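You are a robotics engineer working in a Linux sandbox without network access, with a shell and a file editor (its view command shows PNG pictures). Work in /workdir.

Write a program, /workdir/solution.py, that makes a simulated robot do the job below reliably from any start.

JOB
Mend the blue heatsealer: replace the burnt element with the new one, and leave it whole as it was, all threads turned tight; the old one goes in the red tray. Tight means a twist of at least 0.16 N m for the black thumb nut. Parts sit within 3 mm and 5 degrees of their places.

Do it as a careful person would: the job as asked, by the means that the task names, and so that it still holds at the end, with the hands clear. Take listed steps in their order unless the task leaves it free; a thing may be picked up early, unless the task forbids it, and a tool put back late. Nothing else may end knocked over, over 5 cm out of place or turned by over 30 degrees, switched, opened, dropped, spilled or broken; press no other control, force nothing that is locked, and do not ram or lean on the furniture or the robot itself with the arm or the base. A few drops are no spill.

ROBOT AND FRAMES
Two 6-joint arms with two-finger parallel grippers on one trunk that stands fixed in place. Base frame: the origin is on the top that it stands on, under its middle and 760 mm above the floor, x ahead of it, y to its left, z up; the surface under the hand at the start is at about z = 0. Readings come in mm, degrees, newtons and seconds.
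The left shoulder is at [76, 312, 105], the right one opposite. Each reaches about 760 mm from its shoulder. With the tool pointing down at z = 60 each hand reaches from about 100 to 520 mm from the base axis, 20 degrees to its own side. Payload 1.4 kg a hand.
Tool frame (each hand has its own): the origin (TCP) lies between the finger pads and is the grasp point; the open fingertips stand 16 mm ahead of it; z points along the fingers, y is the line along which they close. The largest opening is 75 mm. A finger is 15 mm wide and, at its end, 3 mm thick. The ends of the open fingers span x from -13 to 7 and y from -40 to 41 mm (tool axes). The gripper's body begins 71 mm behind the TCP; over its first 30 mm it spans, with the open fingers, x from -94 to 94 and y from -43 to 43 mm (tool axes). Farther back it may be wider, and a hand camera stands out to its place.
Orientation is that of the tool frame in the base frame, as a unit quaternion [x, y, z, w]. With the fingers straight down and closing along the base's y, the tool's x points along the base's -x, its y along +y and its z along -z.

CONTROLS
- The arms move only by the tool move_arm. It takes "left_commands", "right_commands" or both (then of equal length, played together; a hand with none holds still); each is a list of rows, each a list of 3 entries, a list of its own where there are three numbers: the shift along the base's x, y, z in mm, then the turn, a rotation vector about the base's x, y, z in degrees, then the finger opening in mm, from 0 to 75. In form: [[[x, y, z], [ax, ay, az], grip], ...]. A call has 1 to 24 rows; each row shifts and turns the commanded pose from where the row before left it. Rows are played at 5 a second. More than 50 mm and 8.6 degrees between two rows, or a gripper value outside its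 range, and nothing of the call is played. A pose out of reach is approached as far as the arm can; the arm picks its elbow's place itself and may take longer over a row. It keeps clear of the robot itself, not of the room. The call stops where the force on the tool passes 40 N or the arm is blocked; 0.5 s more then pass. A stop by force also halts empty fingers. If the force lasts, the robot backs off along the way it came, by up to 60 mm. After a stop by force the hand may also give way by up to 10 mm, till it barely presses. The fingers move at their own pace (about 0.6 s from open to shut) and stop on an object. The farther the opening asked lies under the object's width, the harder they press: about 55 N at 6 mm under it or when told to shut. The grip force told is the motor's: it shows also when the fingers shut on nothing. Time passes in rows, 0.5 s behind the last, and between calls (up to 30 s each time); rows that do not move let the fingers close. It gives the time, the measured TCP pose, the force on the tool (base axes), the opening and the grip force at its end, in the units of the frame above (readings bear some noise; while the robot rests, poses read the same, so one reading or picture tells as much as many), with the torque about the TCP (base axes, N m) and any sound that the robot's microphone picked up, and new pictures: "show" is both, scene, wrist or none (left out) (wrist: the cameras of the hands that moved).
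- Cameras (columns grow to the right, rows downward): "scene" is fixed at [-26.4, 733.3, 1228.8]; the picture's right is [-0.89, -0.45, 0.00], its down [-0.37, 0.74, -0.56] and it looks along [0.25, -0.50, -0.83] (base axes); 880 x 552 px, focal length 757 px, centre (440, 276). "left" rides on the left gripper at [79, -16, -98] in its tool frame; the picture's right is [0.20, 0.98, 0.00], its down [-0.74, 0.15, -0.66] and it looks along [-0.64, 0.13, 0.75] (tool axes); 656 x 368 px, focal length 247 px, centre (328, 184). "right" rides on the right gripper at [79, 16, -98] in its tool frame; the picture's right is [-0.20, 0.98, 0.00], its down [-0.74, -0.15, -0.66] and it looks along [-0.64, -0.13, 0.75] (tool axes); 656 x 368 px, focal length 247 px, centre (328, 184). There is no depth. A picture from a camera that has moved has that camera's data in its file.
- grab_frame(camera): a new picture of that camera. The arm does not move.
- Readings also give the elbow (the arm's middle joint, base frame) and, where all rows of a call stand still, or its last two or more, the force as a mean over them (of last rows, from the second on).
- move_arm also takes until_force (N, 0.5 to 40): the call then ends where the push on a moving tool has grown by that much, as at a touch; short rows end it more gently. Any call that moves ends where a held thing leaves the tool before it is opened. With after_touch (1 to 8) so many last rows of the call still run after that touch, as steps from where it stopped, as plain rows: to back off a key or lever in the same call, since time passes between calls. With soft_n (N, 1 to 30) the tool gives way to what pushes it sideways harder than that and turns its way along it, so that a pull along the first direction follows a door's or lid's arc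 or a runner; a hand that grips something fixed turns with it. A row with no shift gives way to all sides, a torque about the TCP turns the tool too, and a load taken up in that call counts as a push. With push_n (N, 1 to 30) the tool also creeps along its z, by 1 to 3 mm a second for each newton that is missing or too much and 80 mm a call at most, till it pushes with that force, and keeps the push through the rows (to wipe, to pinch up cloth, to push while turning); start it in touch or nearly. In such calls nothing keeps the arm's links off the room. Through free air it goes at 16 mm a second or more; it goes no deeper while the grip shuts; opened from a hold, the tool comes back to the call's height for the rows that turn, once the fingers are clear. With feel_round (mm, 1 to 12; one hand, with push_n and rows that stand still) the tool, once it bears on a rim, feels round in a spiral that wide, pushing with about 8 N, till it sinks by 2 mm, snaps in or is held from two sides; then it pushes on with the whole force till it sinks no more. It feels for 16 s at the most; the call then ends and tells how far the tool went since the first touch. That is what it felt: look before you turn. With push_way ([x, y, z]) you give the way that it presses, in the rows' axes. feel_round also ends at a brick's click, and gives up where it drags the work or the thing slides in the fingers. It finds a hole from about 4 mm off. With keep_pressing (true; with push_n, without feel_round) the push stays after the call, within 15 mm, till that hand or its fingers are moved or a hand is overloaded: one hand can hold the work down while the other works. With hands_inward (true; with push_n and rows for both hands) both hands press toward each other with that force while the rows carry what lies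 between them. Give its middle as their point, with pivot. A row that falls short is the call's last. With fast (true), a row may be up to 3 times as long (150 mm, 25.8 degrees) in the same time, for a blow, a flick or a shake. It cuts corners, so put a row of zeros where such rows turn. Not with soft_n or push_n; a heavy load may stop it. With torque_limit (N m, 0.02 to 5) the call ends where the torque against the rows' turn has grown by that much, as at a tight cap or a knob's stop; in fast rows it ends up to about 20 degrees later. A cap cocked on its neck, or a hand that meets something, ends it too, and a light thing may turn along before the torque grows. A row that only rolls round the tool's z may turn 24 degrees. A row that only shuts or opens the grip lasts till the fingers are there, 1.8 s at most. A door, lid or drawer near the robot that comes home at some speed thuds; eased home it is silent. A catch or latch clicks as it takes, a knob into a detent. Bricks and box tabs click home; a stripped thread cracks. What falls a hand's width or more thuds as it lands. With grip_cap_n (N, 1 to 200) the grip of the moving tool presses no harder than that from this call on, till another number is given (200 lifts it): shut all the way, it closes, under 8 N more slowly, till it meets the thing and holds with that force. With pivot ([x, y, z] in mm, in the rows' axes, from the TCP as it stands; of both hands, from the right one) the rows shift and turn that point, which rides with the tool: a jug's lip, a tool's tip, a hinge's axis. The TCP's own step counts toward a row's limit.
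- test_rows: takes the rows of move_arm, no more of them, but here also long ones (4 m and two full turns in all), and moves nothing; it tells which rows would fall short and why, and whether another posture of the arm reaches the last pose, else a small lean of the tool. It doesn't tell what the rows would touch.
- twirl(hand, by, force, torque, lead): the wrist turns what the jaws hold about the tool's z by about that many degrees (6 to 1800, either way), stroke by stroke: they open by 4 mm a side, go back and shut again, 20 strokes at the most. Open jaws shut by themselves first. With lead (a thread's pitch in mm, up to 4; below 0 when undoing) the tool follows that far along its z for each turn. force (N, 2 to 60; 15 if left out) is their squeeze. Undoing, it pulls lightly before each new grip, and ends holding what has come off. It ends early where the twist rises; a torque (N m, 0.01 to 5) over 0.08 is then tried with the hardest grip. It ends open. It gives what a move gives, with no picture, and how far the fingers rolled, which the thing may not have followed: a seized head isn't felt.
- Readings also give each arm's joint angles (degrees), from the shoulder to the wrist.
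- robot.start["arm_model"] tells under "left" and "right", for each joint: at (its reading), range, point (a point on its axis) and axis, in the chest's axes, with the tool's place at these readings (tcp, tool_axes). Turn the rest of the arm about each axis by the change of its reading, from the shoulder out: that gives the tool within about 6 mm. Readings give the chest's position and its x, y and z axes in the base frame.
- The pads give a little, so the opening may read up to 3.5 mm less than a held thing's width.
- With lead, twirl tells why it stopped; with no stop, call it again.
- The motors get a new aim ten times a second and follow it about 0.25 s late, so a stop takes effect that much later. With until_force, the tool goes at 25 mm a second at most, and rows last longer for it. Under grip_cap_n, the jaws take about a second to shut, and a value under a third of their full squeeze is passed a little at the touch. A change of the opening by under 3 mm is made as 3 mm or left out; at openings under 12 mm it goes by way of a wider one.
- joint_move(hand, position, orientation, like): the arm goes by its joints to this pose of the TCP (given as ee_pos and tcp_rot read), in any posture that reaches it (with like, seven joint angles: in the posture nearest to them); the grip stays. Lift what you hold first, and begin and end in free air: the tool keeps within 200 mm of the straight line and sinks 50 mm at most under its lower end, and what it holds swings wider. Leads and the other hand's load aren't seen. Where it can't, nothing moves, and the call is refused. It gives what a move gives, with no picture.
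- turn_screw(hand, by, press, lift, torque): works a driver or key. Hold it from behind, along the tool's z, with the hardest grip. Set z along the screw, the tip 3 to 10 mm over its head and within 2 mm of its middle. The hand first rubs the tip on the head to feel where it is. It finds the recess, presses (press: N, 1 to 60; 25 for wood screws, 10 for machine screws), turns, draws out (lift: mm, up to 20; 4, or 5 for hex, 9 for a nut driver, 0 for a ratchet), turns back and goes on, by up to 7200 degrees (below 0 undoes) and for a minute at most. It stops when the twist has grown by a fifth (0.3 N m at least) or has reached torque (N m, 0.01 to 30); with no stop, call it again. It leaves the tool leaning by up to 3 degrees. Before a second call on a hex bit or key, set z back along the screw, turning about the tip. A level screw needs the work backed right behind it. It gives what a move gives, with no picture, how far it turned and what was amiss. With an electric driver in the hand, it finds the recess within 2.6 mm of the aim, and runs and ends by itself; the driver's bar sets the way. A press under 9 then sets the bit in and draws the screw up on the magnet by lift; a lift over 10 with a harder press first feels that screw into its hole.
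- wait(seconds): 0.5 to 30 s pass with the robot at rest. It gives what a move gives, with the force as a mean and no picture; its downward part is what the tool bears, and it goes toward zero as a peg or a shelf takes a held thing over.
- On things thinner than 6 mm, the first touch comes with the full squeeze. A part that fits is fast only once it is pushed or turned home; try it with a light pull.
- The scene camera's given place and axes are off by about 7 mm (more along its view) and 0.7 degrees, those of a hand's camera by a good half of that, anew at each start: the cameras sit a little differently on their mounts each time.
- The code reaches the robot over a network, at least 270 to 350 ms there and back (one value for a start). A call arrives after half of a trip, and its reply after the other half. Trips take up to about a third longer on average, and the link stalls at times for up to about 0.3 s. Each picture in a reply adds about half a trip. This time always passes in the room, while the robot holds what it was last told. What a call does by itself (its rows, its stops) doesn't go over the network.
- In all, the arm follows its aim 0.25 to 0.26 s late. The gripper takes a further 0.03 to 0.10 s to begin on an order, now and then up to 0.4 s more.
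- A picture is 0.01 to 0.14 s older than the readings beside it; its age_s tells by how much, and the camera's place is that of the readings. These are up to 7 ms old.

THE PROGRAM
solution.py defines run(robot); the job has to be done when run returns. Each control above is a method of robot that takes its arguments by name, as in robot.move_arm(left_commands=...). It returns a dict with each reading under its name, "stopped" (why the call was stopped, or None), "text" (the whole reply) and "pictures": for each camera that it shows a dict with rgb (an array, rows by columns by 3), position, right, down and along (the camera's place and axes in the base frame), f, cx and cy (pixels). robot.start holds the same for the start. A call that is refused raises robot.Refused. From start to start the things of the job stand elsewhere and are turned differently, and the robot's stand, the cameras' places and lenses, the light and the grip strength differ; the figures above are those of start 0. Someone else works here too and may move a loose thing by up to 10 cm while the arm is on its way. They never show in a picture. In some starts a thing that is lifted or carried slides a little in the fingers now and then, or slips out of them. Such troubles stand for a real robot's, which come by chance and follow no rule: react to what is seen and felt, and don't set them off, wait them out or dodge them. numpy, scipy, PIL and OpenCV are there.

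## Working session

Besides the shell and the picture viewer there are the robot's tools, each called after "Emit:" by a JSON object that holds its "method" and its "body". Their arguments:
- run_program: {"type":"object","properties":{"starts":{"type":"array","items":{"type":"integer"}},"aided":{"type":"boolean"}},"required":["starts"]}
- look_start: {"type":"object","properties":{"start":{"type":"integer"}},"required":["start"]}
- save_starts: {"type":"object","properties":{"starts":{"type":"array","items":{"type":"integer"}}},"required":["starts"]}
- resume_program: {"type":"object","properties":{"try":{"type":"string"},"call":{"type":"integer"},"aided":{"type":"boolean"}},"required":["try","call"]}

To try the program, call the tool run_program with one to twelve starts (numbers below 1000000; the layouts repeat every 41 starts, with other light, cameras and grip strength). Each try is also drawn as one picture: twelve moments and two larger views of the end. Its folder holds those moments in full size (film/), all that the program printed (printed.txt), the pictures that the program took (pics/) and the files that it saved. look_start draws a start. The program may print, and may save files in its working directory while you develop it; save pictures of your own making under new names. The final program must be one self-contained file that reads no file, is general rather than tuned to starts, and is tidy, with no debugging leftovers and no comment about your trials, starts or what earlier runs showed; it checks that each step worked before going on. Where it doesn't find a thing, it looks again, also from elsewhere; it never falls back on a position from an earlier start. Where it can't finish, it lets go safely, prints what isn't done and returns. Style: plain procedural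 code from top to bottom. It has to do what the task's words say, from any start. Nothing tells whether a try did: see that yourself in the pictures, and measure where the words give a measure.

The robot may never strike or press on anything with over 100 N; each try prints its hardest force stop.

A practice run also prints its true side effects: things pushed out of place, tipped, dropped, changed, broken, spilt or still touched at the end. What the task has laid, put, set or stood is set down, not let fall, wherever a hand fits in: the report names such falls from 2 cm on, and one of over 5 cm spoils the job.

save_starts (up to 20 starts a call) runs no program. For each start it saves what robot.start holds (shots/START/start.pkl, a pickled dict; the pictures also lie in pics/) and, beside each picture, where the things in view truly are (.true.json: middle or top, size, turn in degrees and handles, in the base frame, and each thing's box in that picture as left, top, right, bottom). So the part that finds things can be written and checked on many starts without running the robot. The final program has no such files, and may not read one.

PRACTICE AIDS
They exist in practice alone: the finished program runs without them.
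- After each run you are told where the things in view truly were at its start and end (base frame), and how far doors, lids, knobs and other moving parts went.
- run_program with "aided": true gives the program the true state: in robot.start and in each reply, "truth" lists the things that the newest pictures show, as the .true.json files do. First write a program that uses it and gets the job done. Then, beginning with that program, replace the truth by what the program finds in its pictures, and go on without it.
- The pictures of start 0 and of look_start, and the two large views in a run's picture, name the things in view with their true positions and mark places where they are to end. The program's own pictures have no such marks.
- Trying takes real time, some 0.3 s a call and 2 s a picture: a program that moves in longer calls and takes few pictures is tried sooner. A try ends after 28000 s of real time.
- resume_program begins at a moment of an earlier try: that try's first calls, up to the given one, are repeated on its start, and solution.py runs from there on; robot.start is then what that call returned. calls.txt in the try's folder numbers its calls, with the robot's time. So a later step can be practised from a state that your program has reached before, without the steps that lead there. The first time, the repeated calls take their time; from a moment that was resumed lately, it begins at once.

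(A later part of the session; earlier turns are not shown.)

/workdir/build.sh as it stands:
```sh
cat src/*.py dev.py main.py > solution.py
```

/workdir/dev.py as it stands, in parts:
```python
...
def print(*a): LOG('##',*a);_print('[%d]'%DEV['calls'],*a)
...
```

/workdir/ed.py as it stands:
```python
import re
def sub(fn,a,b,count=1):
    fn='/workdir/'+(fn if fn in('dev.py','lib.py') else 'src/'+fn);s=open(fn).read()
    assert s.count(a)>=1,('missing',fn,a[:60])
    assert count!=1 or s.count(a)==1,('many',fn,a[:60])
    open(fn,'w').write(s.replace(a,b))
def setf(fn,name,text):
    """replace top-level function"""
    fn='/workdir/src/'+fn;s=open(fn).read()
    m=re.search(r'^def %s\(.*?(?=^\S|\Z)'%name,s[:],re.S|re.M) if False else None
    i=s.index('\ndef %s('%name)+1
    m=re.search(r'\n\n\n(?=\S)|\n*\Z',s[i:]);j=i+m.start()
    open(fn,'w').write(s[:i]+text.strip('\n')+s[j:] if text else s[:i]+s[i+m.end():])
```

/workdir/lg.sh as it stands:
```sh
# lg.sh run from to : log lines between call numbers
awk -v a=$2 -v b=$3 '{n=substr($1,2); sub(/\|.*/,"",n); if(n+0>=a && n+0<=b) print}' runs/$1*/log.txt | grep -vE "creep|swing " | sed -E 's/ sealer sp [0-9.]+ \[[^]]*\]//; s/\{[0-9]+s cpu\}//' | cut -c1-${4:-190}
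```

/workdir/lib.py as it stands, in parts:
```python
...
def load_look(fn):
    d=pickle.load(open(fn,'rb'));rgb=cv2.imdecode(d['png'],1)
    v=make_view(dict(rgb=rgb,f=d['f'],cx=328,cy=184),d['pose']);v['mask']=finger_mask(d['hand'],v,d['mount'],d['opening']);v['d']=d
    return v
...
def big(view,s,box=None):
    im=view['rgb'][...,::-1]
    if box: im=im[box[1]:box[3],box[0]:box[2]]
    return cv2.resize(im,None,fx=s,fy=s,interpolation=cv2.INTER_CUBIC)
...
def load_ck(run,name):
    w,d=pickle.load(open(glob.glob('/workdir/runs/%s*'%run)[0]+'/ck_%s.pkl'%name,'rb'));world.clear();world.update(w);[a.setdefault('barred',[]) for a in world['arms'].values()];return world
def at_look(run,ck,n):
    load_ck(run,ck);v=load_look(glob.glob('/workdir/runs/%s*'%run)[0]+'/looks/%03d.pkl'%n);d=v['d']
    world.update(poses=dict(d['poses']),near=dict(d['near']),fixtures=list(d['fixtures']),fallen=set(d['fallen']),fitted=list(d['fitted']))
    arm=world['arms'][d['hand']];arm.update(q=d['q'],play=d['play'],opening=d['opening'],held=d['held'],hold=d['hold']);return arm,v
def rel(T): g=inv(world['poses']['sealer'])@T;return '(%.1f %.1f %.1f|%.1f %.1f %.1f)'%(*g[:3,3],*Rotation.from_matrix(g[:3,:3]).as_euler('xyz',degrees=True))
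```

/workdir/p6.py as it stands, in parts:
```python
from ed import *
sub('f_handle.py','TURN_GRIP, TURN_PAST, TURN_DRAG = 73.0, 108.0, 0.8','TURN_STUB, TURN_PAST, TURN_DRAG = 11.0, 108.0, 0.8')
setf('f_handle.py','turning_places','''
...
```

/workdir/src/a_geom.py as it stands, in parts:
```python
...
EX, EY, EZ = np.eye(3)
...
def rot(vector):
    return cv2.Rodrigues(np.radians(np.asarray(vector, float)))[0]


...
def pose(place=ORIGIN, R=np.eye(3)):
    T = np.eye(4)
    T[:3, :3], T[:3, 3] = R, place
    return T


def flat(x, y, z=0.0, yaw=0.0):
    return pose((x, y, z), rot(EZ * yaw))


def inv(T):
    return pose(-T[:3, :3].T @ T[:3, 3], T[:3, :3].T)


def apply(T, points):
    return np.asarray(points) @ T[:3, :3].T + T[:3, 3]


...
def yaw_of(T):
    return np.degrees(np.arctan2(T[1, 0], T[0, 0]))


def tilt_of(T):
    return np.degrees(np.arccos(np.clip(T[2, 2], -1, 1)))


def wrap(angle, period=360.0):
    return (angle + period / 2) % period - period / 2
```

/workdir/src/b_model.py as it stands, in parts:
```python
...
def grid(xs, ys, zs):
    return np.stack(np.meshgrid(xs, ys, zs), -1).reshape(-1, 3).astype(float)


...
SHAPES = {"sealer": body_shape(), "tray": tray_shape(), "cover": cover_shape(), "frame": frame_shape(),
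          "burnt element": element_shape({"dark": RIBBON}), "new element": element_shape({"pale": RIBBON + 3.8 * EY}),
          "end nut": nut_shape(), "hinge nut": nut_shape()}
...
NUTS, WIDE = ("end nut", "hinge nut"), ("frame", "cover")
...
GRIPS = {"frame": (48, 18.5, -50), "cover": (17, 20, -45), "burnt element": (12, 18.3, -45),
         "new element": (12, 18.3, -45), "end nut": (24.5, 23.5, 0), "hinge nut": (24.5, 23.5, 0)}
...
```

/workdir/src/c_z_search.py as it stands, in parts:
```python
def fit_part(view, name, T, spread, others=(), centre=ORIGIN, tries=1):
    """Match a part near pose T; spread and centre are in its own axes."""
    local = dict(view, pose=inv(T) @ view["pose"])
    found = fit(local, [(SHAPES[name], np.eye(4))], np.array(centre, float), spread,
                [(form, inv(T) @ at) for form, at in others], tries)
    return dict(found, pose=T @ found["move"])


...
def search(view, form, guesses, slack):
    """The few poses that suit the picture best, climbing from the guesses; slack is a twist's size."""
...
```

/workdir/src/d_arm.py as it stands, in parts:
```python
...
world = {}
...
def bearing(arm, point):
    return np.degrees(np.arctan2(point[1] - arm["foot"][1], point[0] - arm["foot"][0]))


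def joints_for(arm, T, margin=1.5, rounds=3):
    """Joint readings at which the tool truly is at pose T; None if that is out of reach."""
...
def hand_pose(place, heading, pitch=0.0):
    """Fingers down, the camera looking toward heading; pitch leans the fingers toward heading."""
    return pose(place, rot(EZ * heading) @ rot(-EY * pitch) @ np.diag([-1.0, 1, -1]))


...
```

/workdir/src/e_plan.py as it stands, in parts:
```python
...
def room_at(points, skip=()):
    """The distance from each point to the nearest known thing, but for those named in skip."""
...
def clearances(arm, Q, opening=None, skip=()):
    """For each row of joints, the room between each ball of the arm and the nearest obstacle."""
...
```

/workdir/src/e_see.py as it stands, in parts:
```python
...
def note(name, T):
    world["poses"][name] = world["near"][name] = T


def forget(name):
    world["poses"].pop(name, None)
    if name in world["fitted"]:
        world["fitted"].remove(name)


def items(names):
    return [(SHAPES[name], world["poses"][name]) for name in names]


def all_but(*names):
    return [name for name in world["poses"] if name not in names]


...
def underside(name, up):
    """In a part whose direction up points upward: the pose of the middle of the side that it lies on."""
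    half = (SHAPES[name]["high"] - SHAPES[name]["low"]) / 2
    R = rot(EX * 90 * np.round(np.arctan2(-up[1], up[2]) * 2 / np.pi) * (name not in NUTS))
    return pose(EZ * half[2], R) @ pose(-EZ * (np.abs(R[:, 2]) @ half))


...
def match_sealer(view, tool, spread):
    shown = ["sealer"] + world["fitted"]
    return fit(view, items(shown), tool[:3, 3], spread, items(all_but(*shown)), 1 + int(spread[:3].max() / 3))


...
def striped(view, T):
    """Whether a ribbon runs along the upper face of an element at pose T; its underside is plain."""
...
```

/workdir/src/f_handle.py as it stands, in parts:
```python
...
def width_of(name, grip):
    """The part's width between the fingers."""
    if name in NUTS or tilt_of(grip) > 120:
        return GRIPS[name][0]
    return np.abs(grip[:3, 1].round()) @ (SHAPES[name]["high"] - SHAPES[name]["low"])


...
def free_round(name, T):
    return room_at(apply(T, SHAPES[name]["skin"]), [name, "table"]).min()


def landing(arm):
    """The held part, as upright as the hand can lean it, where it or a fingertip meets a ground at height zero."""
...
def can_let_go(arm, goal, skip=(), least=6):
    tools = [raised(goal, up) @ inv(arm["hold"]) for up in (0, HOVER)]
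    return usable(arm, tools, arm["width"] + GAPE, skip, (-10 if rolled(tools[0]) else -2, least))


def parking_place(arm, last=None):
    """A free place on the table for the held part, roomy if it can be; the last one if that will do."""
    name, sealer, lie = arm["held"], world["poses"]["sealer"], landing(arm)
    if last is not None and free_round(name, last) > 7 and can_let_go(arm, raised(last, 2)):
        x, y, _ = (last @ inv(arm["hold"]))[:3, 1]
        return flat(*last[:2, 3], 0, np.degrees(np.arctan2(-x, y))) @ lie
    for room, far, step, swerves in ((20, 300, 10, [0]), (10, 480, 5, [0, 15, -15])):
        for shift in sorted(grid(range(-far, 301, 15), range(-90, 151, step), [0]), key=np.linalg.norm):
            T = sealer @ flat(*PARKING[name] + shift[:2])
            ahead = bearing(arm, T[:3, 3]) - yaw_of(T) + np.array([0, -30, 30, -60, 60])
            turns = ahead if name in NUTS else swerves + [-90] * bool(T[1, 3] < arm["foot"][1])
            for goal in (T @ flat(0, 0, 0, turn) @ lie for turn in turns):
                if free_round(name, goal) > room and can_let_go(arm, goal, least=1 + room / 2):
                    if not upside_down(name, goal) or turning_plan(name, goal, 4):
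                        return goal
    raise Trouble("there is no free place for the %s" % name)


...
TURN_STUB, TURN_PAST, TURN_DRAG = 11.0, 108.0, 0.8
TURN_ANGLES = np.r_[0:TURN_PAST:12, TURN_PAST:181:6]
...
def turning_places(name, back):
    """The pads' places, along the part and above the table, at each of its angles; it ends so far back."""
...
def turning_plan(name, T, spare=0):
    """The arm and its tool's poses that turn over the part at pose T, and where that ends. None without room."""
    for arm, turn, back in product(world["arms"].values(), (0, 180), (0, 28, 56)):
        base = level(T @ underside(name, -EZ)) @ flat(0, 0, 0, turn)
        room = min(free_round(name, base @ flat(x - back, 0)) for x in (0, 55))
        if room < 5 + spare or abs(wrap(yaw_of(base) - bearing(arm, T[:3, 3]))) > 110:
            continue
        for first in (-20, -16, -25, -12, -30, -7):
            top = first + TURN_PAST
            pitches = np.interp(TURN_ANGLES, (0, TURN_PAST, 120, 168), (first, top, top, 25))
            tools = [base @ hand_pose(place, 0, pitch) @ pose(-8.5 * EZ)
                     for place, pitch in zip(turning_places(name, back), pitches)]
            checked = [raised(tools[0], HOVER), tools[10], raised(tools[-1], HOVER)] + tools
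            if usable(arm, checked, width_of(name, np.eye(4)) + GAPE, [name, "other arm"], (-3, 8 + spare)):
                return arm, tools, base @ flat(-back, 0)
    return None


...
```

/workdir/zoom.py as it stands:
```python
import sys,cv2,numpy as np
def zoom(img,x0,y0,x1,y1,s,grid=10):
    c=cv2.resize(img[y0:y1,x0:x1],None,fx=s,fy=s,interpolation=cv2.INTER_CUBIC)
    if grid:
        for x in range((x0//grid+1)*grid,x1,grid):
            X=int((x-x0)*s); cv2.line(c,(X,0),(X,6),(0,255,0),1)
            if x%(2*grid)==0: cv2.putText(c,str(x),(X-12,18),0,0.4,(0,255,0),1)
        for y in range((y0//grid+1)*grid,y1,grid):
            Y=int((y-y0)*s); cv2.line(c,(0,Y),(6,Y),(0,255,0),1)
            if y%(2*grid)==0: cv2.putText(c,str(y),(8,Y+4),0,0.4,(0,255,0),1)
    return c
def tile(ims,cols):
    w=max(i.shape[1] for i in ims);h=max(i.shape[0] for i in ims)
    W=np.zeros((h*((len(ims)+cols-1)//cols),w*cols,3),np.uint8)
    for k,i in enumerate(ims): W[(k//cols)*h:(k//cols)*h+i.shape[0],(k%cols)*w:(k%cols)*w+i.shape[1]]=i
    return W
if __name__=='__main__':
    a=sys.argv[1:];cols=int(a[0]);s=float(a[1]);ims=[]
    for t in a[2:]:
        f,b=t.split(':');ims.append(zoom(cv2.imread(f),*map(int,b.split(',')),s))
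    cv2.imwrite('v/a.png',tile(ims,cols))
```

```bash
cd /workdir; sh lg.sh 049 0 999 | grep -v "look "
```

```text
[167|385] ===== take the frame off
[169|388]     SEARCH frame None [([292.0, 102.0, 25.0], -93.0, 77)] 
[171|398]     SEARCH frame None [([292.0, 102.0, 25.0], -93.0, 77)] 
[173|409]     SEARCH frame (13.6 51.6 23.0|77.8 -0.1 177.1) [([292.0, 102.0, 25.0], -93.0, 77)] 
[175|418]     SEARCH frame None [([292.0, 102.0, 25.0], -93.0, 77)] 
[177|428]     SEARCH frame (13.8 51.3 22.5|77.6 0.1 177.3) [([292.0, 102.0, 25.0], -93.0, 77)] 
[179|437]     SEARCH frame (13.7 51.8 23.2|77.9 -0.0 177.2) [([292.0, 102.0, 25.0], -93.0, 77)] 
[179|437]   no grip
[181|447]     check frame True 0.80 n99 (13.7 51.5 23.0|77.6 -0.1 177.3) [([292.0, 102.0, 25.0], -93.0, 77)]
[183|453]   DRAGGED frame (15.9 96.5 23.0|77.6 -0.1 177.3) [([266.0, 105.0, 11.0], -99.0, 172)] {4 calls}
[185|456]     SEARCH frame (15.1 84.2 15.3|8.2 -0.5 -9.2) [([266.0, 105.0, 11.0], -99.0, 172)] 
[187|465]     SEARCH frame None [([266.0, 105.0, 11.0], -99.0, 172)] 
[189|476]     SEARCH frame (18.0 81.9 16.1|3.6 1.1 -8.2) [([266.0, 105.0, 11.0], -99.0, 172)] 
[189|476]   grip frame x -50 pitch 20 at (18.0 81.9 16.1|3.6 1.1 -8.2)
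[191|486]     side frame (14.8 83.3 15.1|5.1 -0.5 -8.9)
[191|486]     check frame True 0.91 n241 (15.8 83.0 13.6|7.5 -1.0 -8.8) [([266.0, 105.0, 11.0], -99.0, 172)]
[191|486]   grip frame x -50 pitch 21 at (15.8 83.0 13.6|7.5 -1.0 -8.8)
[193|489]     side frame (15.3 83.3 14.2|7.4 -0.9 -8.9)
[193|489]     check frame True 0.90 n238 (15.2 83.4 14.3|7.5 -0.8 -8.9) [([266.0, 105.0, 11.0], -99.0, 172)]
[195|492]     check frame True 0.87 n249 (16.3 83.2 13.2|7.9 -1.3 -8.9) [([266.0, 105.0, 11.0], -99.0, 172)]
[199|497] ## trouble: the fingers missed the frame
[201|500]   grip frame x -50 pitch 12 at (16.3 83.2 13.2|7.9 -1.3 -8.9)
[203|502]     side frame (14.4 81.1 14.4|5.6 -1.6 -6.8)
[203|502]     check frame True 0.83 n248 (14.3 81.0 14.5|4.6 -1.5 -6.8) [([269.0, 104.0, 9.0], -97.0, 177)]
[205|505]     check frame True 0.85 n254 (14.9 80.6 12.8|3.7 -2.1 -6.6) [([269.0, 104.0, 9.0], -97.0, 177)]
[210|512] ## trouble: the fingers missed the frame
[212|515]   grip frame x -50 pitch 31 at (14.9 80.6 12.8|3.7 -2.1 -6.6)
[214|518]     side frame (14.3 80.5 12.2|3.8 -2.5 -6.6)
[214|518]     check frame True 0.85 n213 (14.2 80.5 12.1|3.8 -2.5 -6.6) [([269.0, 104.0, 9.0], -97.0, 177)]
[216|520]     check frame True 0.81 n225 (15.4 80.2 12.1|3.9 -2.4 -6.7) [([269.0, 104.0, 9.0], -97.0, 177)]
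[227|533] ## trouble: the fingers missed the frame
[229|536]   grip frame x -50 pitch 7 at (15.4 80.2 12.1|3.9 -2.4 -6.7)
[229|536]   plan 4
[231|541]     side frame (15.8 80.3 11.8|2.4 -2.4 -6.7)
[231|541]     check frame True 0.89 n270 (15.9 80.2 11.5|1.8 -2.5 -6.7) [([269.0, 104.0, 9.0], -97.0, 177)]
[233|544]     check frame True 0.90 n284 (15.9 80.4 11.2|0.6 -2.5 -6.6) [([269.0, 104.0, 9.0], -97.0, 177)]
[244|556] ## trouble: the fingers missed the frame
[246|559]   grip frame x -50 pitch 21 at (15.9 80.4 11.2|0.6 -2.5 -6.6)
[248|562]     side frame (16.0 80.3 11.4|0.6 -2.6 -6.6)
[248|562]     check frame True 0.92 n238 (16.0 80.3 11.4|0.6 -2.6 -6.6) [([269.0, 104.0, 9.0], -97.0, 177)]
[250|565]     check frame True 0.86 n252 (16.1 80.3 11.4|0.4 -2.6 -6.8) [([269.0, 104.0, 9.0], -97.0, 177)]
[257|573] ## trouble: the fingers missed the frame
[259|576]   grip frame x -25 pitch 21 at (16.1 80.3 11.4|0.4 -2.6 -6.8)
[261|579]     side frame (14.0 76.9 13.2|-1.0 -2.0 -4.3)
[261|579]     check frame True 0.89 n218 (13.2 77.1 13.5|-1.0 -2.1 -4.3) [([273.0, 104.0, 9.0], -94.0, 177)]
[263|582]     check frame True 0.94 n235 (13.7 76.4 12.2|-0.2 -2.5 -4.0) [([273.0, 104.0, 9.0], -94.0, 177)]
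[275|595] ## trouble: the fingers missed the frame
[277|598]   grip frame x -60 pitch 7 at (13.7 76.4 12.2|-0.2 -2.5 -4.0)
[279|601]     side frame (15.9 76.3 11.3|-0.3 -2.6 -4.1)
[279|601]     check frame True 0.90 n273 (16.0 76.3 11.0|-0.5 -2.7 -4.1) [([273.0, 104.0, 9.0], -94.0, 177)]
[281|604]     check frame True 0.89 n285 (16.3 76.2 10.9|-1.3 -2.8 -4.1) [([273.0, 104.0, 9.0], -94.0, 177)]
[291|616] ## trouble: the fingers missed the frame
[293|619]   grip frame x -50 pitch 12 at (16.3 76.2 10.9|-1.3 -2.8 -4.1)
[295|621]     side frame (15.3 72.4 12.7|-2.5 -2.1 -1.7)
[295|621]     check frame True 0.89 n241 (15.1 72.5 13.0|-2.6 -2.1 -1.7) [([277.0, 104.0, 9.0], -92.0, 177)]
[297|624]     check frame True 0.87 n251 (15.1 72.4 12.6|-1.5 -2.2 -1.6) [([277.0, 104.0, 9.0], -92.0, 177)]
[309|637] ## trouble: the fingers missed the frame
[309|637] ## NOT DONE 3
```

```bash
cd /workdir; grep -E "look [0-9]+ " runs/049_start234/log.txt | awk '{print $1,$3}' | tr '\n' ' '; cat > t66.py <<'E'
from lib import *
def airborne(name,T):
    low,high=SHAPES[name]['low'],SHAPES[name]['high']
    xs=np.linspace(2,high[0],25)
    gaps=[room_at(apply(T,grid(s*xs,np.linspace(low[1],high[1],7),(0,high[2]))),[name,'leaflet']).reshape(7,25,2).min((0,2)) for s in (-1,1)]
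    return ((np.outer(gaps[0],xs)+np.outer(xs,gaps[1]))/np.add.outer(xs,xs)).min()
ims=[]
for n in (37,39,40,42,43,47):
    arm,v=at_look('049_start234','end',n)
    d=v['d'];tool=v['pose']@inv(d['mount'])
    f=match_sealer(v,tool,np.array([5,5,5,1.5,1.5,1.5]))
    if f['share']>0.68: v['pose']=inv(f['move'])@v['pose']
    name='frame';T=world['near']['frame'] if n>37 else load_look('runs/049_start234/looks/040.pkl')['d']['near']['frame']
    for G in (T,T@pose(3*EZ,rot(EX*180))):
        f=fit_part(v,'frame',G,[4,4,3,4,1.5,1.5],items(all_but('frame')),tries=2)
        print(n,'%.2f %d %.2f'%(f['share'],f['count'],f['score']),rel(f['pose']),'air %.1f'%airborne(name,f['pose']))
    im=big(v,1);ims.append(im)
cv2.imwrite('v/a.png',np.vstack([np.hstack(ims[i:i+2]) for i in (0,2,4)]))
E
python t66.py
```

```text
[169|388] 30 [171|398] 31 [173|409] 32 [175|418] 33 [177|428] 34 [179|437] 35 [181|447] 36 [185|456] 37 [187|465] 38 [189|476] 39 [191|486] 40 [193|489] 41 [195|492] 42 [203|502] 43 [205|505] 44 [214|518] 45 [216|520] 46 [231|541] 47 [233|544] 48 [248|562] 49 [250|565] 50 [261|579] 51 [263|582] 52 [279|601] 53 [281|604] 54 [295|621] 55 [297|624] 56 37 0.83 219 0.79 (15.6 83.8 14.2|7.8 -0.7 -9.2) air 0.2
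37 0.82 292 0.79 (15.7 83.2 16.7|-172.1 -0.9 -9.1) air -1.9
39 0.91 212 0.89 (14.9 83.3 14.9|5.8 -0.9 -8.8) air 0.5
39 0.90 216 0.88 (15.9 83.0 16.8|-172.0 -1.0 -8.8) air -1.9
40 0.93 245 0.88 (15.5 83.1 14.0|8.5 -1.1 -8.7) air 0.3
40 0.94 256 0.91 (16.2 82.8 15.9|-172.1 -1.4 -8.8) air -2.5
42 0.87 249 0.84 (16.6 83.3 13.3|7.9 -1.4 -8.8) air -0.0
42 0.91 258 0.89 (16.6 82.8 16.1|-172.1 -1.5 -8.8) air -2.7
43 0.90 249 0.87 (15.7 80.5 11.9|2.1 -2.4 -6.6) air 2.0
43 0.95 270 0.91 (15.7 80.4 14.8|-178.3 -2.5 -6.7) air -2.8
47 0.90 272 0.88 (15.9 80.4 11.7|1.8 -2.6 -6.6) air 1.8
47 0.95 287 0.93 (15.8 80.4 14.5|-179.2 -2.7 -6.6) air -2.9
```

View /workdir/v/a.png

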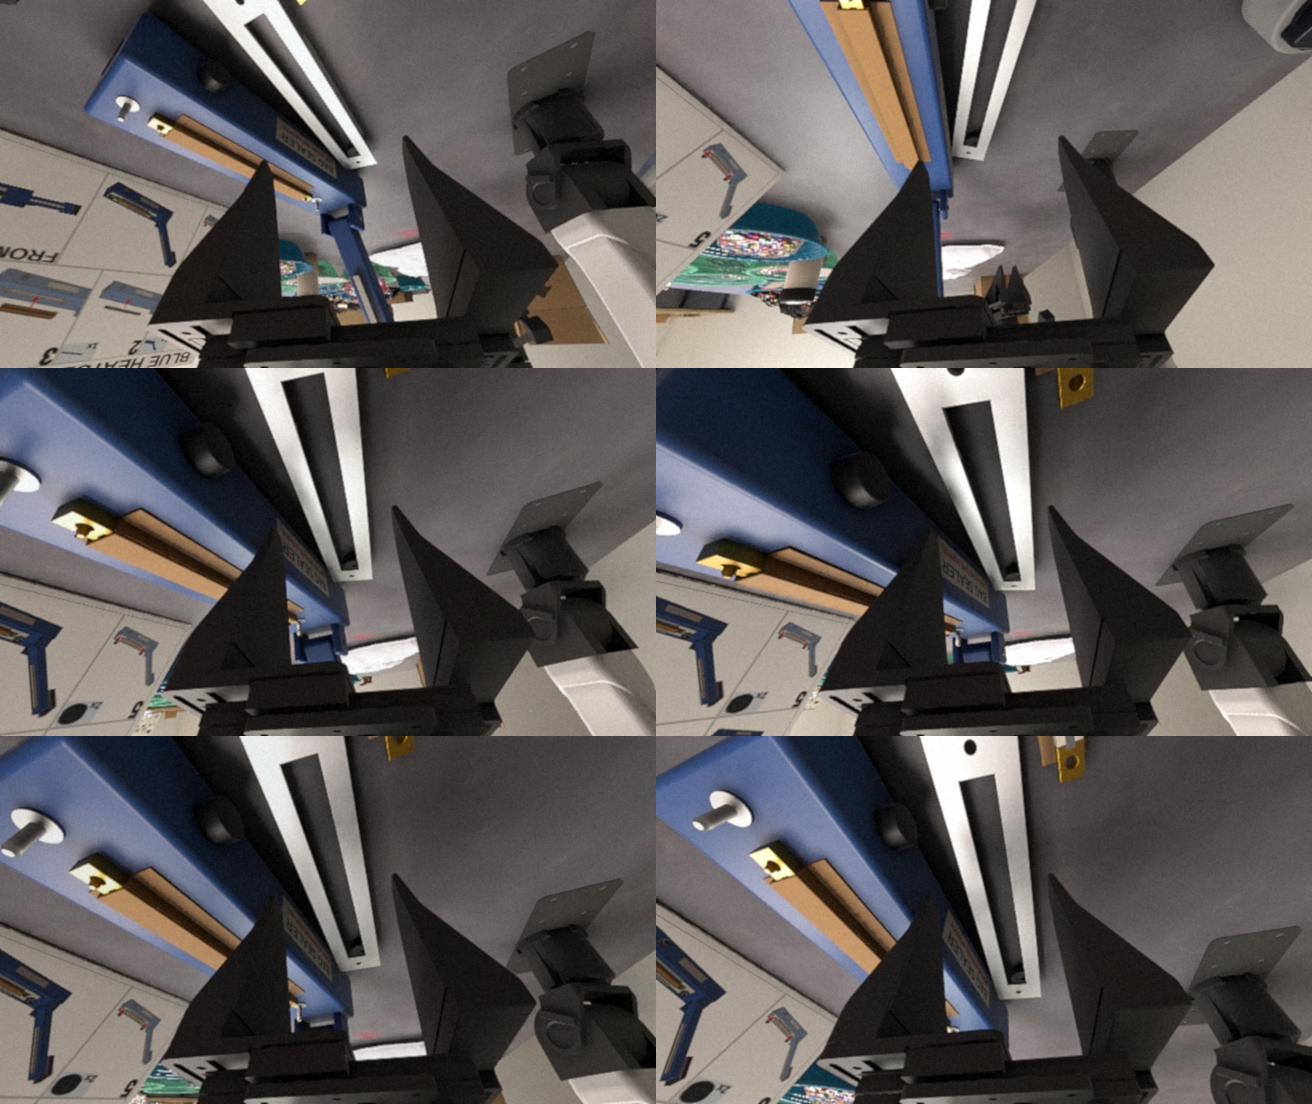

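```bash
cd /workdir; python - <<'E'
from ed import *
setf('e_see.py','tell_side','''
def tell_side(view, name):
    """See in a close view which side of a fallen long part is up."""
    T, finds = world["poses"][name], []
    ups = [EZ, -EZ] + [np.copysign(EY, T[2, 1])] * ("element" in name)
    guesses = [T @ underside(name, T[2, :3]) @ inv(underside(name, up)) for up in ups]
    for guess in guesses + [T @ pose(2.5 * EZ, rot(180 * EX))] * (name in WIDE):
        spread = np.kron(np.eye(2), np.abs(underside(name, guess[2, :3])[:3, :3])) @ (4, 4, 1.5, 1.5, 1, 1.5)
        found = fit_part(view, name, guess, spread, items(all_but(name)), tries=2)
        sunk = -room_at(apply(found["pose"], SHAPES[name]["edges"][:, :3]), [name, "leaflet"]).min()
        finds.append((found["score"] + 0.03 * abs(guess[2, 2]) - 0.03 * max(sunk - 3, 0), found["pose"]))
    T = max(finds, key=lambda one: one[0])[1]
    if "element" in name and abs(T[2, 2]) > 0.7:
        T = T @ underside(name, T[2, :3])
        T = T if striped(view, T) else T @ underside(name, -EZ)
    note(name, T)
''')
E
cat > t67.py <<'E'
from lib import *
import re,lib
TN={'frame':'clamp frame','cover':'brown element cover'}
jobs=[]
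for run in sorted(glob.glob('runs/0[2-9]*')):
    if not os.path.exists(run+'/log.txt') or not glob.glob(run+'/ck_*.pkl'): continue
    n=None;k=0;fallen=None
    for l in open(run+'/log.txt'):
        m=re.search(r'look (\d+) sealer',l)
        if m: n=int(m[1])
        m=re.search(r'side (frame|cover) ',l)
        if m and k<5 and os.path.exists(run+'/looks/%03d.pkl'%n): jobs.append((run[5:],n,m[1]));k+=1
_f=fit_part;sc=[]
def fit_part(*a,**k):
    r=_f(*a,**k);sc.append('%.2f/%.0f/%.0f'%(r['score'],tilt_of(r['pose']),-room_at(apply(r["pose"], SHAPES[a[1]]["edges"][:, :3]), [a[1], "leaflet"]).min()));return r
lib.fit_part=fit_part
for run,n,name in jobs:
    ck=sorted(glob.glob('runs/%s/ck_*.pkl'%run))[-1].split('ck_')[1][:-4]
    arm,v=at_look(run,ck,n)
    d=v['d'];tool=v['pose']@inv(d['mount'])
    f=match_sealer(v,tool,np.array([3,3,3,1,1,1]))
    if f['share']>0.68: v['pose']=inv(f['move'])@v['pose']
    tr=[t['tilt'] for t in d['truth'] or [] if t['name']==TN[name]]
    sc.clear();tell_side(v,name);t=tilt_of(world['poses'][name])
    print(run,n,name,tr,round(t),sc,'WRONG' if tr and abs(t-tr[0])>10 else '')
E
python t67.py | sed "s/'//g"
```

```text
045_start211 36 cover [0] 1 [0.86/1/-0, 0.45/178/4, 0.76/179/4] 
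045_start211 40 cover [0] 0 [0.88/0/0, 0.48/179/2, 0.51/180/1] 
045_start211 44 cover [0] 0 [0.88/0/0, 0.43/179/4, 0.79/179/6] 
045_start211 48 cover [1] 1 [0.87/1/0, 0.51/179/4, 0.68/180/3] 
045_start211 52 cover [1] 1 [0.87/1/1, 0.58/178/2, 0.66/179/8] 
045_start216 66 frame [0] 1 [0.97/1/-0, 0.89/179/6, 0.89/180/8] 
047_start218 37 cover [0] 1 [0.26/1/1, 0.21/179/0, 0.10/179/7] 
047_start218 38 cover [0] 0 [0.87/0/1, 0.47/178/3, 0.54/178/8] 
047_start218 39 cover [0] 0 [0.84/0/1, 0.48/180/3, 0.50/180/9] 
047_start218 79 frame [4] 4 [0.98/4/2, 0.83/177/3, 0.86/177/3] 
047_start221 33 frame [5] 5 [0.95/5/2, 0.84/175/2, 0.92/175/4] 
047_start221 34 frame [5] 4 [0.95/4/2, 0.81/175/2, 0.91/175/4] 
047_start221 44 cover [0] 0 [0.85/0/1, 0.52/180/2, 0.52/180/8] 
047_start221 45 cover [0] 0 [0.86/0/1, 0.51/180/3, 0.50/180/9] 
047_start221 71 cover [15] 13 [0.84/13/0, 0.54/168/-2, 0.57/168/5] 
047_start223 71 frame [0] 1 [0.97/1/1, 0.81/179/5, 0.89/180/9] 
047_start227 35 cover [180] 178 [0.42/2/2, 0.60/178/2, 0.37/2/-4] 
047_start227 36 cover [180] 179 [0.53/1/3, 0.87/179/-0, 0.45/1/-6] 
047_start227 38 cover [180] 179 [0.50/1/0, 0.84/179/-0, 0.52/1/-5] 
047_start227 40 cover [180] 180 [0.52/1/2, 0.86/180/1, 0.40/1/-1] 
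047_start227 41 cover [180] 180 [0.54/1/2, 0.87/180/1, 0.47/0/-1] 
047_start229 30 frame [180] 180 [0.73/2/3, 0.91/180/0, 0.74/0/0] 
047_start229 31 frame [180] 180 [0.72/2/3, 0.90/180/0, 0.71/0/0] 
047_start229 41 cover [0] 0 [0.86/0/1, 0.40/180/7, 0.60/180/9] 
047_start229 42 cover [0] 0 [0.84/0/1, 0.43/180/7, 0.58/180/9] 
047_start229 73 cover [17] 16 [0.76/16/2, 0.47/165/4, 0.42/165/7] 
047_start230 30 frame [180] 180 [0.67/2/1, 0.86/180/0, 0.79/1/-5] 
047_start230 31 frame [180] 180 [0.69/2/1, 0.86/180/0, 0.78/1/-5] 
047_start232 31 frame [0] 0 [0.92/0/0, 0.86/179/6, 0.91/180/8] 
047_start232 32 frame [0] 0 [0.93/0/0, 0.87/179/6, 0.88/180/8] 
049_start234 40 frame [172] 174 [0.80/5/0, 0.60/175/-1, 0.89/174/1] 
049_start234 41 frame [172] 172 [0.88/8/0, 0.72/171/-0, 0.91/172/1] 
049_start234 43 frame [177] 6 [0.76/6/-1, 0.61/170/-3, 0.75/174/0] WRONG
049_start234 45 frame [177] 176 [0.82/5/-0, 0.72/174/-2, 0.92/176/0] 
049_start234 47 frame [177] 176 [0.87/4/-0, 0.66/175/-1, 0.90/176/1] 
```

```bash
cd /workdir; cat > t68.py <<'E'
from lib import *
load_ck(sys.argv[1],'8');name='frame';forget(name)
S=world['poses']['sealer'];print(S[:2,3])
def why(arm,tools):
    s=''
    for T in tools:
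        q=joints_for(arm,T,-100)
        if q is None: s+='X';continue
        bad=np.where((q<arm['range'][:,0]+3)|(q>arm['range'][:,1]-3))[0]
        if len(bad): s+=str(bad[0]);continue
        r=clearances(arm,q[None],64,[name,'other arm'])[0]
        s+='f' if r[:20].min()<-3 else 'b' if r[20:35].min()<8 else 'a' if r[35:].min()<8 else '.'
    return s
for x,y in [tuple(map(float,a.split(','))) for a in sys.argv[2:]]:
  for arm,turn,back in product(world['arms'].values(),(0,180),(0,56)):
    base=S@flat(x,y,0,turn)
    if abs(wrap(yaw_of(base)-bearing(arm,base[:3,3])))>110: continue
    room = min(free_round(name, base @ flat(u - back, 0)) for u in (0, 55));out=[]
    for first in (-20,-30,-7):
        top=first+TURN_PAST
        pitches = np.interp(TURN_ANGLES, (0, TURN_PAST, 120, 168), (first, top, top, 25))
        tools = [base @ hand_pose(place, 0, pitch) @ pose(-8.5 * EZ) for place, pitch in zip(turning_places(name, back), pitches)]
        out.append(why(arm,tools))
    print(x,y,arm['hand'],turn,back,'room %.0f'%room,*out)
E
python t68.py 047_start221 95,168 130,150 60,150 -60,210 -20,110
```

```text
[348.68  31.51]
95.0 168.0 left 180 0 room -2 .................fffff 333..............fffff ...........2..333fffff
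95.0 168.0 left 180 56 room 25 ...........33333333fff 33.........3333333ffff ..........343333333fff
95.0 168.0 right 0 0 room 25 XXXXXX................ XXXXXXX............... XXXXX.................
95.0 168.0 right 0 56 room -2 XXXXX................f XXXXXXX..............f XXXX.................f
130.0 150.0 left 180 0 room 17 ...........4333333.... .............3333..... ..........33433333....
130.0 150.0 left 180 56 room 17 .........4333333333.55 ..........333333333.55 ........43443333333.55
130.0 150.0 right 0 0 room 17 XXXXXXX............... XXXXXXXX.............. XXXXX.................
130.0 150.0 right 0 56 room 16 XXXXXX................ XXXXXXX............... XXXXX.................
60.0 150.0 left 180 0 room -2 ...................... 3333.................. ...........a..........
60.0 150.0 left 180 56 room 3 .............3333..... 333...........333..... ..........a3X3333.....
60.0 150.0 right 0 0 room 2 XXXXXX................ XXXXXXX............... XXXX..................
60.0 150.0 right 0 56 room -2 XXXXX................. XXXXXX................ XXX...................
-60.0 210.0 left 180 0 room 5 XXXaa................b XXXXX................b Xaaa.................b
-60.0 210.0 left 180 56 room 33 XX3a...........bbbbbbb XXXX3..........bbbbbbb Xaa.............bbbbbb
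-60.0 210.0 right 0 0 room 33 X33a...........bbbbbbb XXX33..........bbbbbbb aaa.............bbbbbb
-60.0 210.0 right 0 56 room 5 X33..........bbbbbbbbf XX33.........bbbbbbbbf aa............bbbbbbbf
-20.0 110.0 left 180 0 room -2 XX33.................. XXXXX................. 3.....................
-20.0 110.0 left 180 56 room -2 XX3................... XXXX3................. 3.....................
-20.0 110.0 right 0 0 room -2 XXXX.................f XXXXXX...............f XX...................f
-20.0 110.0 right 0 56 room -2 XXX3.................f XXXXX................f X3...................f
```

```bash
cd /workdir; cat > t69.py <<'E'
from lib import *
load_ck(sys.argv[1],'8');name='frame';forget(name)
S=world['poses']['sealer'];arm=world['arms']['left']
base=S@flat(130,150,0,180)
for place,ang in zip(turning_places(name,0),TURN_ANGLES):
    out=[]
    for p in range(-30,111,10):
        q=joints_for(arm,base@hand_pose(place,0,p)@pose(-8.5*EZ),-100)
        out.append('  X' if q is None else '%3d'%q[3] if (q<arm['range'][:,0]+3).any() or (q>arm['range'][:,1]-3).any() else '  .')
    print(ang,place.round(),' '.join(out))
E
python t69.py 047_start221
```

```text
0.0 [116.   0.   8.]   .   .   .   .   .   .   .   .   .   .   . -80 -139 -174   X
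12.0 [115.   0.  68.]  94  85   .   .   .   .   .   .   .   .   . -39 -100 -161 -185
24.0 [115.   0. 115.] 104  95  86   .   .   .   .   .   .   .   .   . -64 -134 -174
36.0 [114.   0. 159.] 115 105  96  87   .   .   .   .   .   .   .   .   . -101 -153
48.0 [113.   0. 196.] 126 116 106  97  87   .   .   .   .   .   .   .   .   . -130
60.0 [112.   0. 225.]   X 127 116 105  95  85   .   .   .   .   .   .   .   . -112
72.0 [112.   0. 245.]   X   X 125 112 101  91   .   .   .   .   .   .   .   . -102
84.0 [111.   0. 255.]   X   X   X 115 104  93   .   .   .   .   .   .   .   . -98
96.0 [110.   0. 252.]   X   X 129 114 103  92   .   .   .   .   .   .   .   . -100
108.0 [110.   0. 239.]   X   X 121 109  99  89   .   .   .   .   .   .   .   . -107
114.0 [ 81.   0. 230.] 129 121 113 104  96  88   .   .   .   .   .   .   . -93 -137
120.0 [ 54.   0. 218.] 121 114 107 100  93  87   .   .   .   .   .   . -38 -157 -172
126.0 [ 27.   0. 205.] 114 109 103  97  91  86   .   .   .   .   .  99 -15  27  36
132.0 [  3.   0. 189.] 109 103  98  93  89  85   .   .   .  88  99 118 136   2  14
138.0 [-20.  -0. 171.] 103  98  94  90  86   .   .   .  88  96 108 121 130 -15  -5
144.0 [-41.  -0. 151.]  97  93  90  86   .   .   .  86  92 100 110 119 125 129 130
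150.0 [-59.  -0. 130.]  92  88  85   .   .   .   .  86  93 101 109 115 120 123 125
156.0 [-76.  -0. 107.]  86   .   .   .   .   .   .  85  92  99 105 111 115 118 120
162.0 [-90.  -0.  83.]   .   .   .   .   .   .   .   .  89  95 101 106 110 113 117
168.0 [-101.   -0.   59.]   .   .   .   .   .   .   .   .  84  90  96 101 105 110 114
174.0 [-110.   -0.   33.]   .   .   .   .   .   .   .  73  79  85  90  96 101 106 111
180.0 [-116.   -0.    8.]   .   .   .   .   .   .   .  67  72  79  85  91  97 103 109
```

```bash
cd /workdir; python - <<'E'
from ed import *
sub('f_handle.py','''        for first in (-20, -16, -25, -12, -30, -7):
            top = first + TURN_PAST
            pitches = np.interp(TURN_ANGLES, (0, TURN_PAST, 120, 168), (first, top, top, 25))''','''        for late, first in product((168, 138), (-20, -16, -25, -12, -30, -7)):
            top = first + TURN_PAST
            pitches = np.interp(TURN_ANGLES, (0, TURN_PAST, 120, late), (first, top, top, 25))''')
E
cat > t61.py <<'E'
from lib import *
import time
run=sys.argv[1];name=sys.argv[2]
load_ck(run,'8' if name=='frame' else '7')
arm=world['arms']['right'];S=world['poses']['sealer'];t=time.time()
print(run,S[:2,3].round())
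side=underside(name,-EZ)
forget(name);arm.update(held=name,hold=inv(side@hand_pose((GRIPS[name][2],0,19),0,20)));arm['width']=width_of(name,inv(arm['hold']))
lie=landing(arm)
for yaw in (0,-15,15):
    print('yaw',yaw)
    for y in range(135,231,10):
        row=''
        for x in range(-120,241,15):
            g=S@flat(x,y,0,yaw)@lie
            if free_round(name,g)<10: row+='#';continue
            if not can_let_go(arm,g,least=6): row+='.';continue
            p=turning_plan(name,g,4) 
            row+=p[0]['hand'][0].upper() if p else (lambda p:p[0]['hand'][0] if p else '-')(turning_plan(name,g,1))
        print('%4d %s'%(y,row),flush=True)
print(time.time()-t)
E
ls runs/*/ck_8.pkl | awk -F/ '{split($2,a,"start"); l=a[2]%41; if(l==22||l==29||l==8||l==9||l==18||l==27||l==36) print l,$2}' | sort -n | tr '\n' ' '; export OMP_NUM_THREADS=1; (timeout 550 python t61.py 047_start221 frame > o1.txt &  timeout 550 python t61.py 037_start29 frame > o2.txt; wait); paste o1.txt o2.txt | cut -c1-400
```

```text
8 018_start8 8 037_start131 8 045_start213 9 021_start9 9 045_start214 18 021_start18 18 047_start223 22 021_start22 22 024_start22 22 037_start104 27 024_start27 27 047_start232 29 024_start29 36 024_start36 047_start221 [349.  32.]	
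yaw 0	
 135 #########################	
 145 #############---lL-----..	
 155 #############---lL----...	
 165 #############--------....	
 175 #############--------....	
 185 #########################	
 195 ...----------############	
 205 ##.--------##############	
 215 ##.--------##############	
 225 ##.--------##############	
yaw -15	
 135 ########################.	
 145 #####################-...	
 155 ###################--....	
 165 #########---#####----....	
 175 #######.-----#------....#	
 185 ####--------------....###	
 195 ##.------------....######	
 205 ##.---------.....########	
 215 ##.---........###########	
 225 ##........###############	
yaw 15	
 135 #############-----#######	
 145 #############--------####	
 155 #############-###########	
 165 #############-###########	
 175 #########################	
 185 #########################	
 195 #########################	
 205 #########################	
 215 #########################	
 225 ###--------##############	
202.96088337898254	Traceback (most recent call last):
  File "/workdir/t61.py", line 4, in <module>
    load_ck(run,'8' if name=='frame' else '7')
    ~~~~~~~^^^^^^^^^^^^^^^^^^^^^^^^^^^^^^^^^^^
  File "/workdir/lib.py", line 34, in load_ck
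    w,d=pickle.load(open(glob.glob('/workdir/runs/%s*'%run)[0]+'/ck_%s.pkl'%name,'rb'));world.clear();world.update(w);[a.setdefault('barred',[]) for a in world['arms'].values()];return world
                         ~~~~~~~~~~~~~~~~~~~~~~~~~~~~~~~~~~^^^
IndexError: list index out of range
```

```bash
cd /workdir; python - <<'E'
from ed import *
sub('f_handle.py','turning_plan(name, goal, 4):','turning_plan(name, goal, room / 5):')
E
cat > main.py <<'E'
RESUME=None;LAST=99;INJECT={}
CAP=3300;DROPS=4
E
sh build.sh; python -c "
import ast;ast.parse(open('solution.py').read())"
```

```text
(no output)
```

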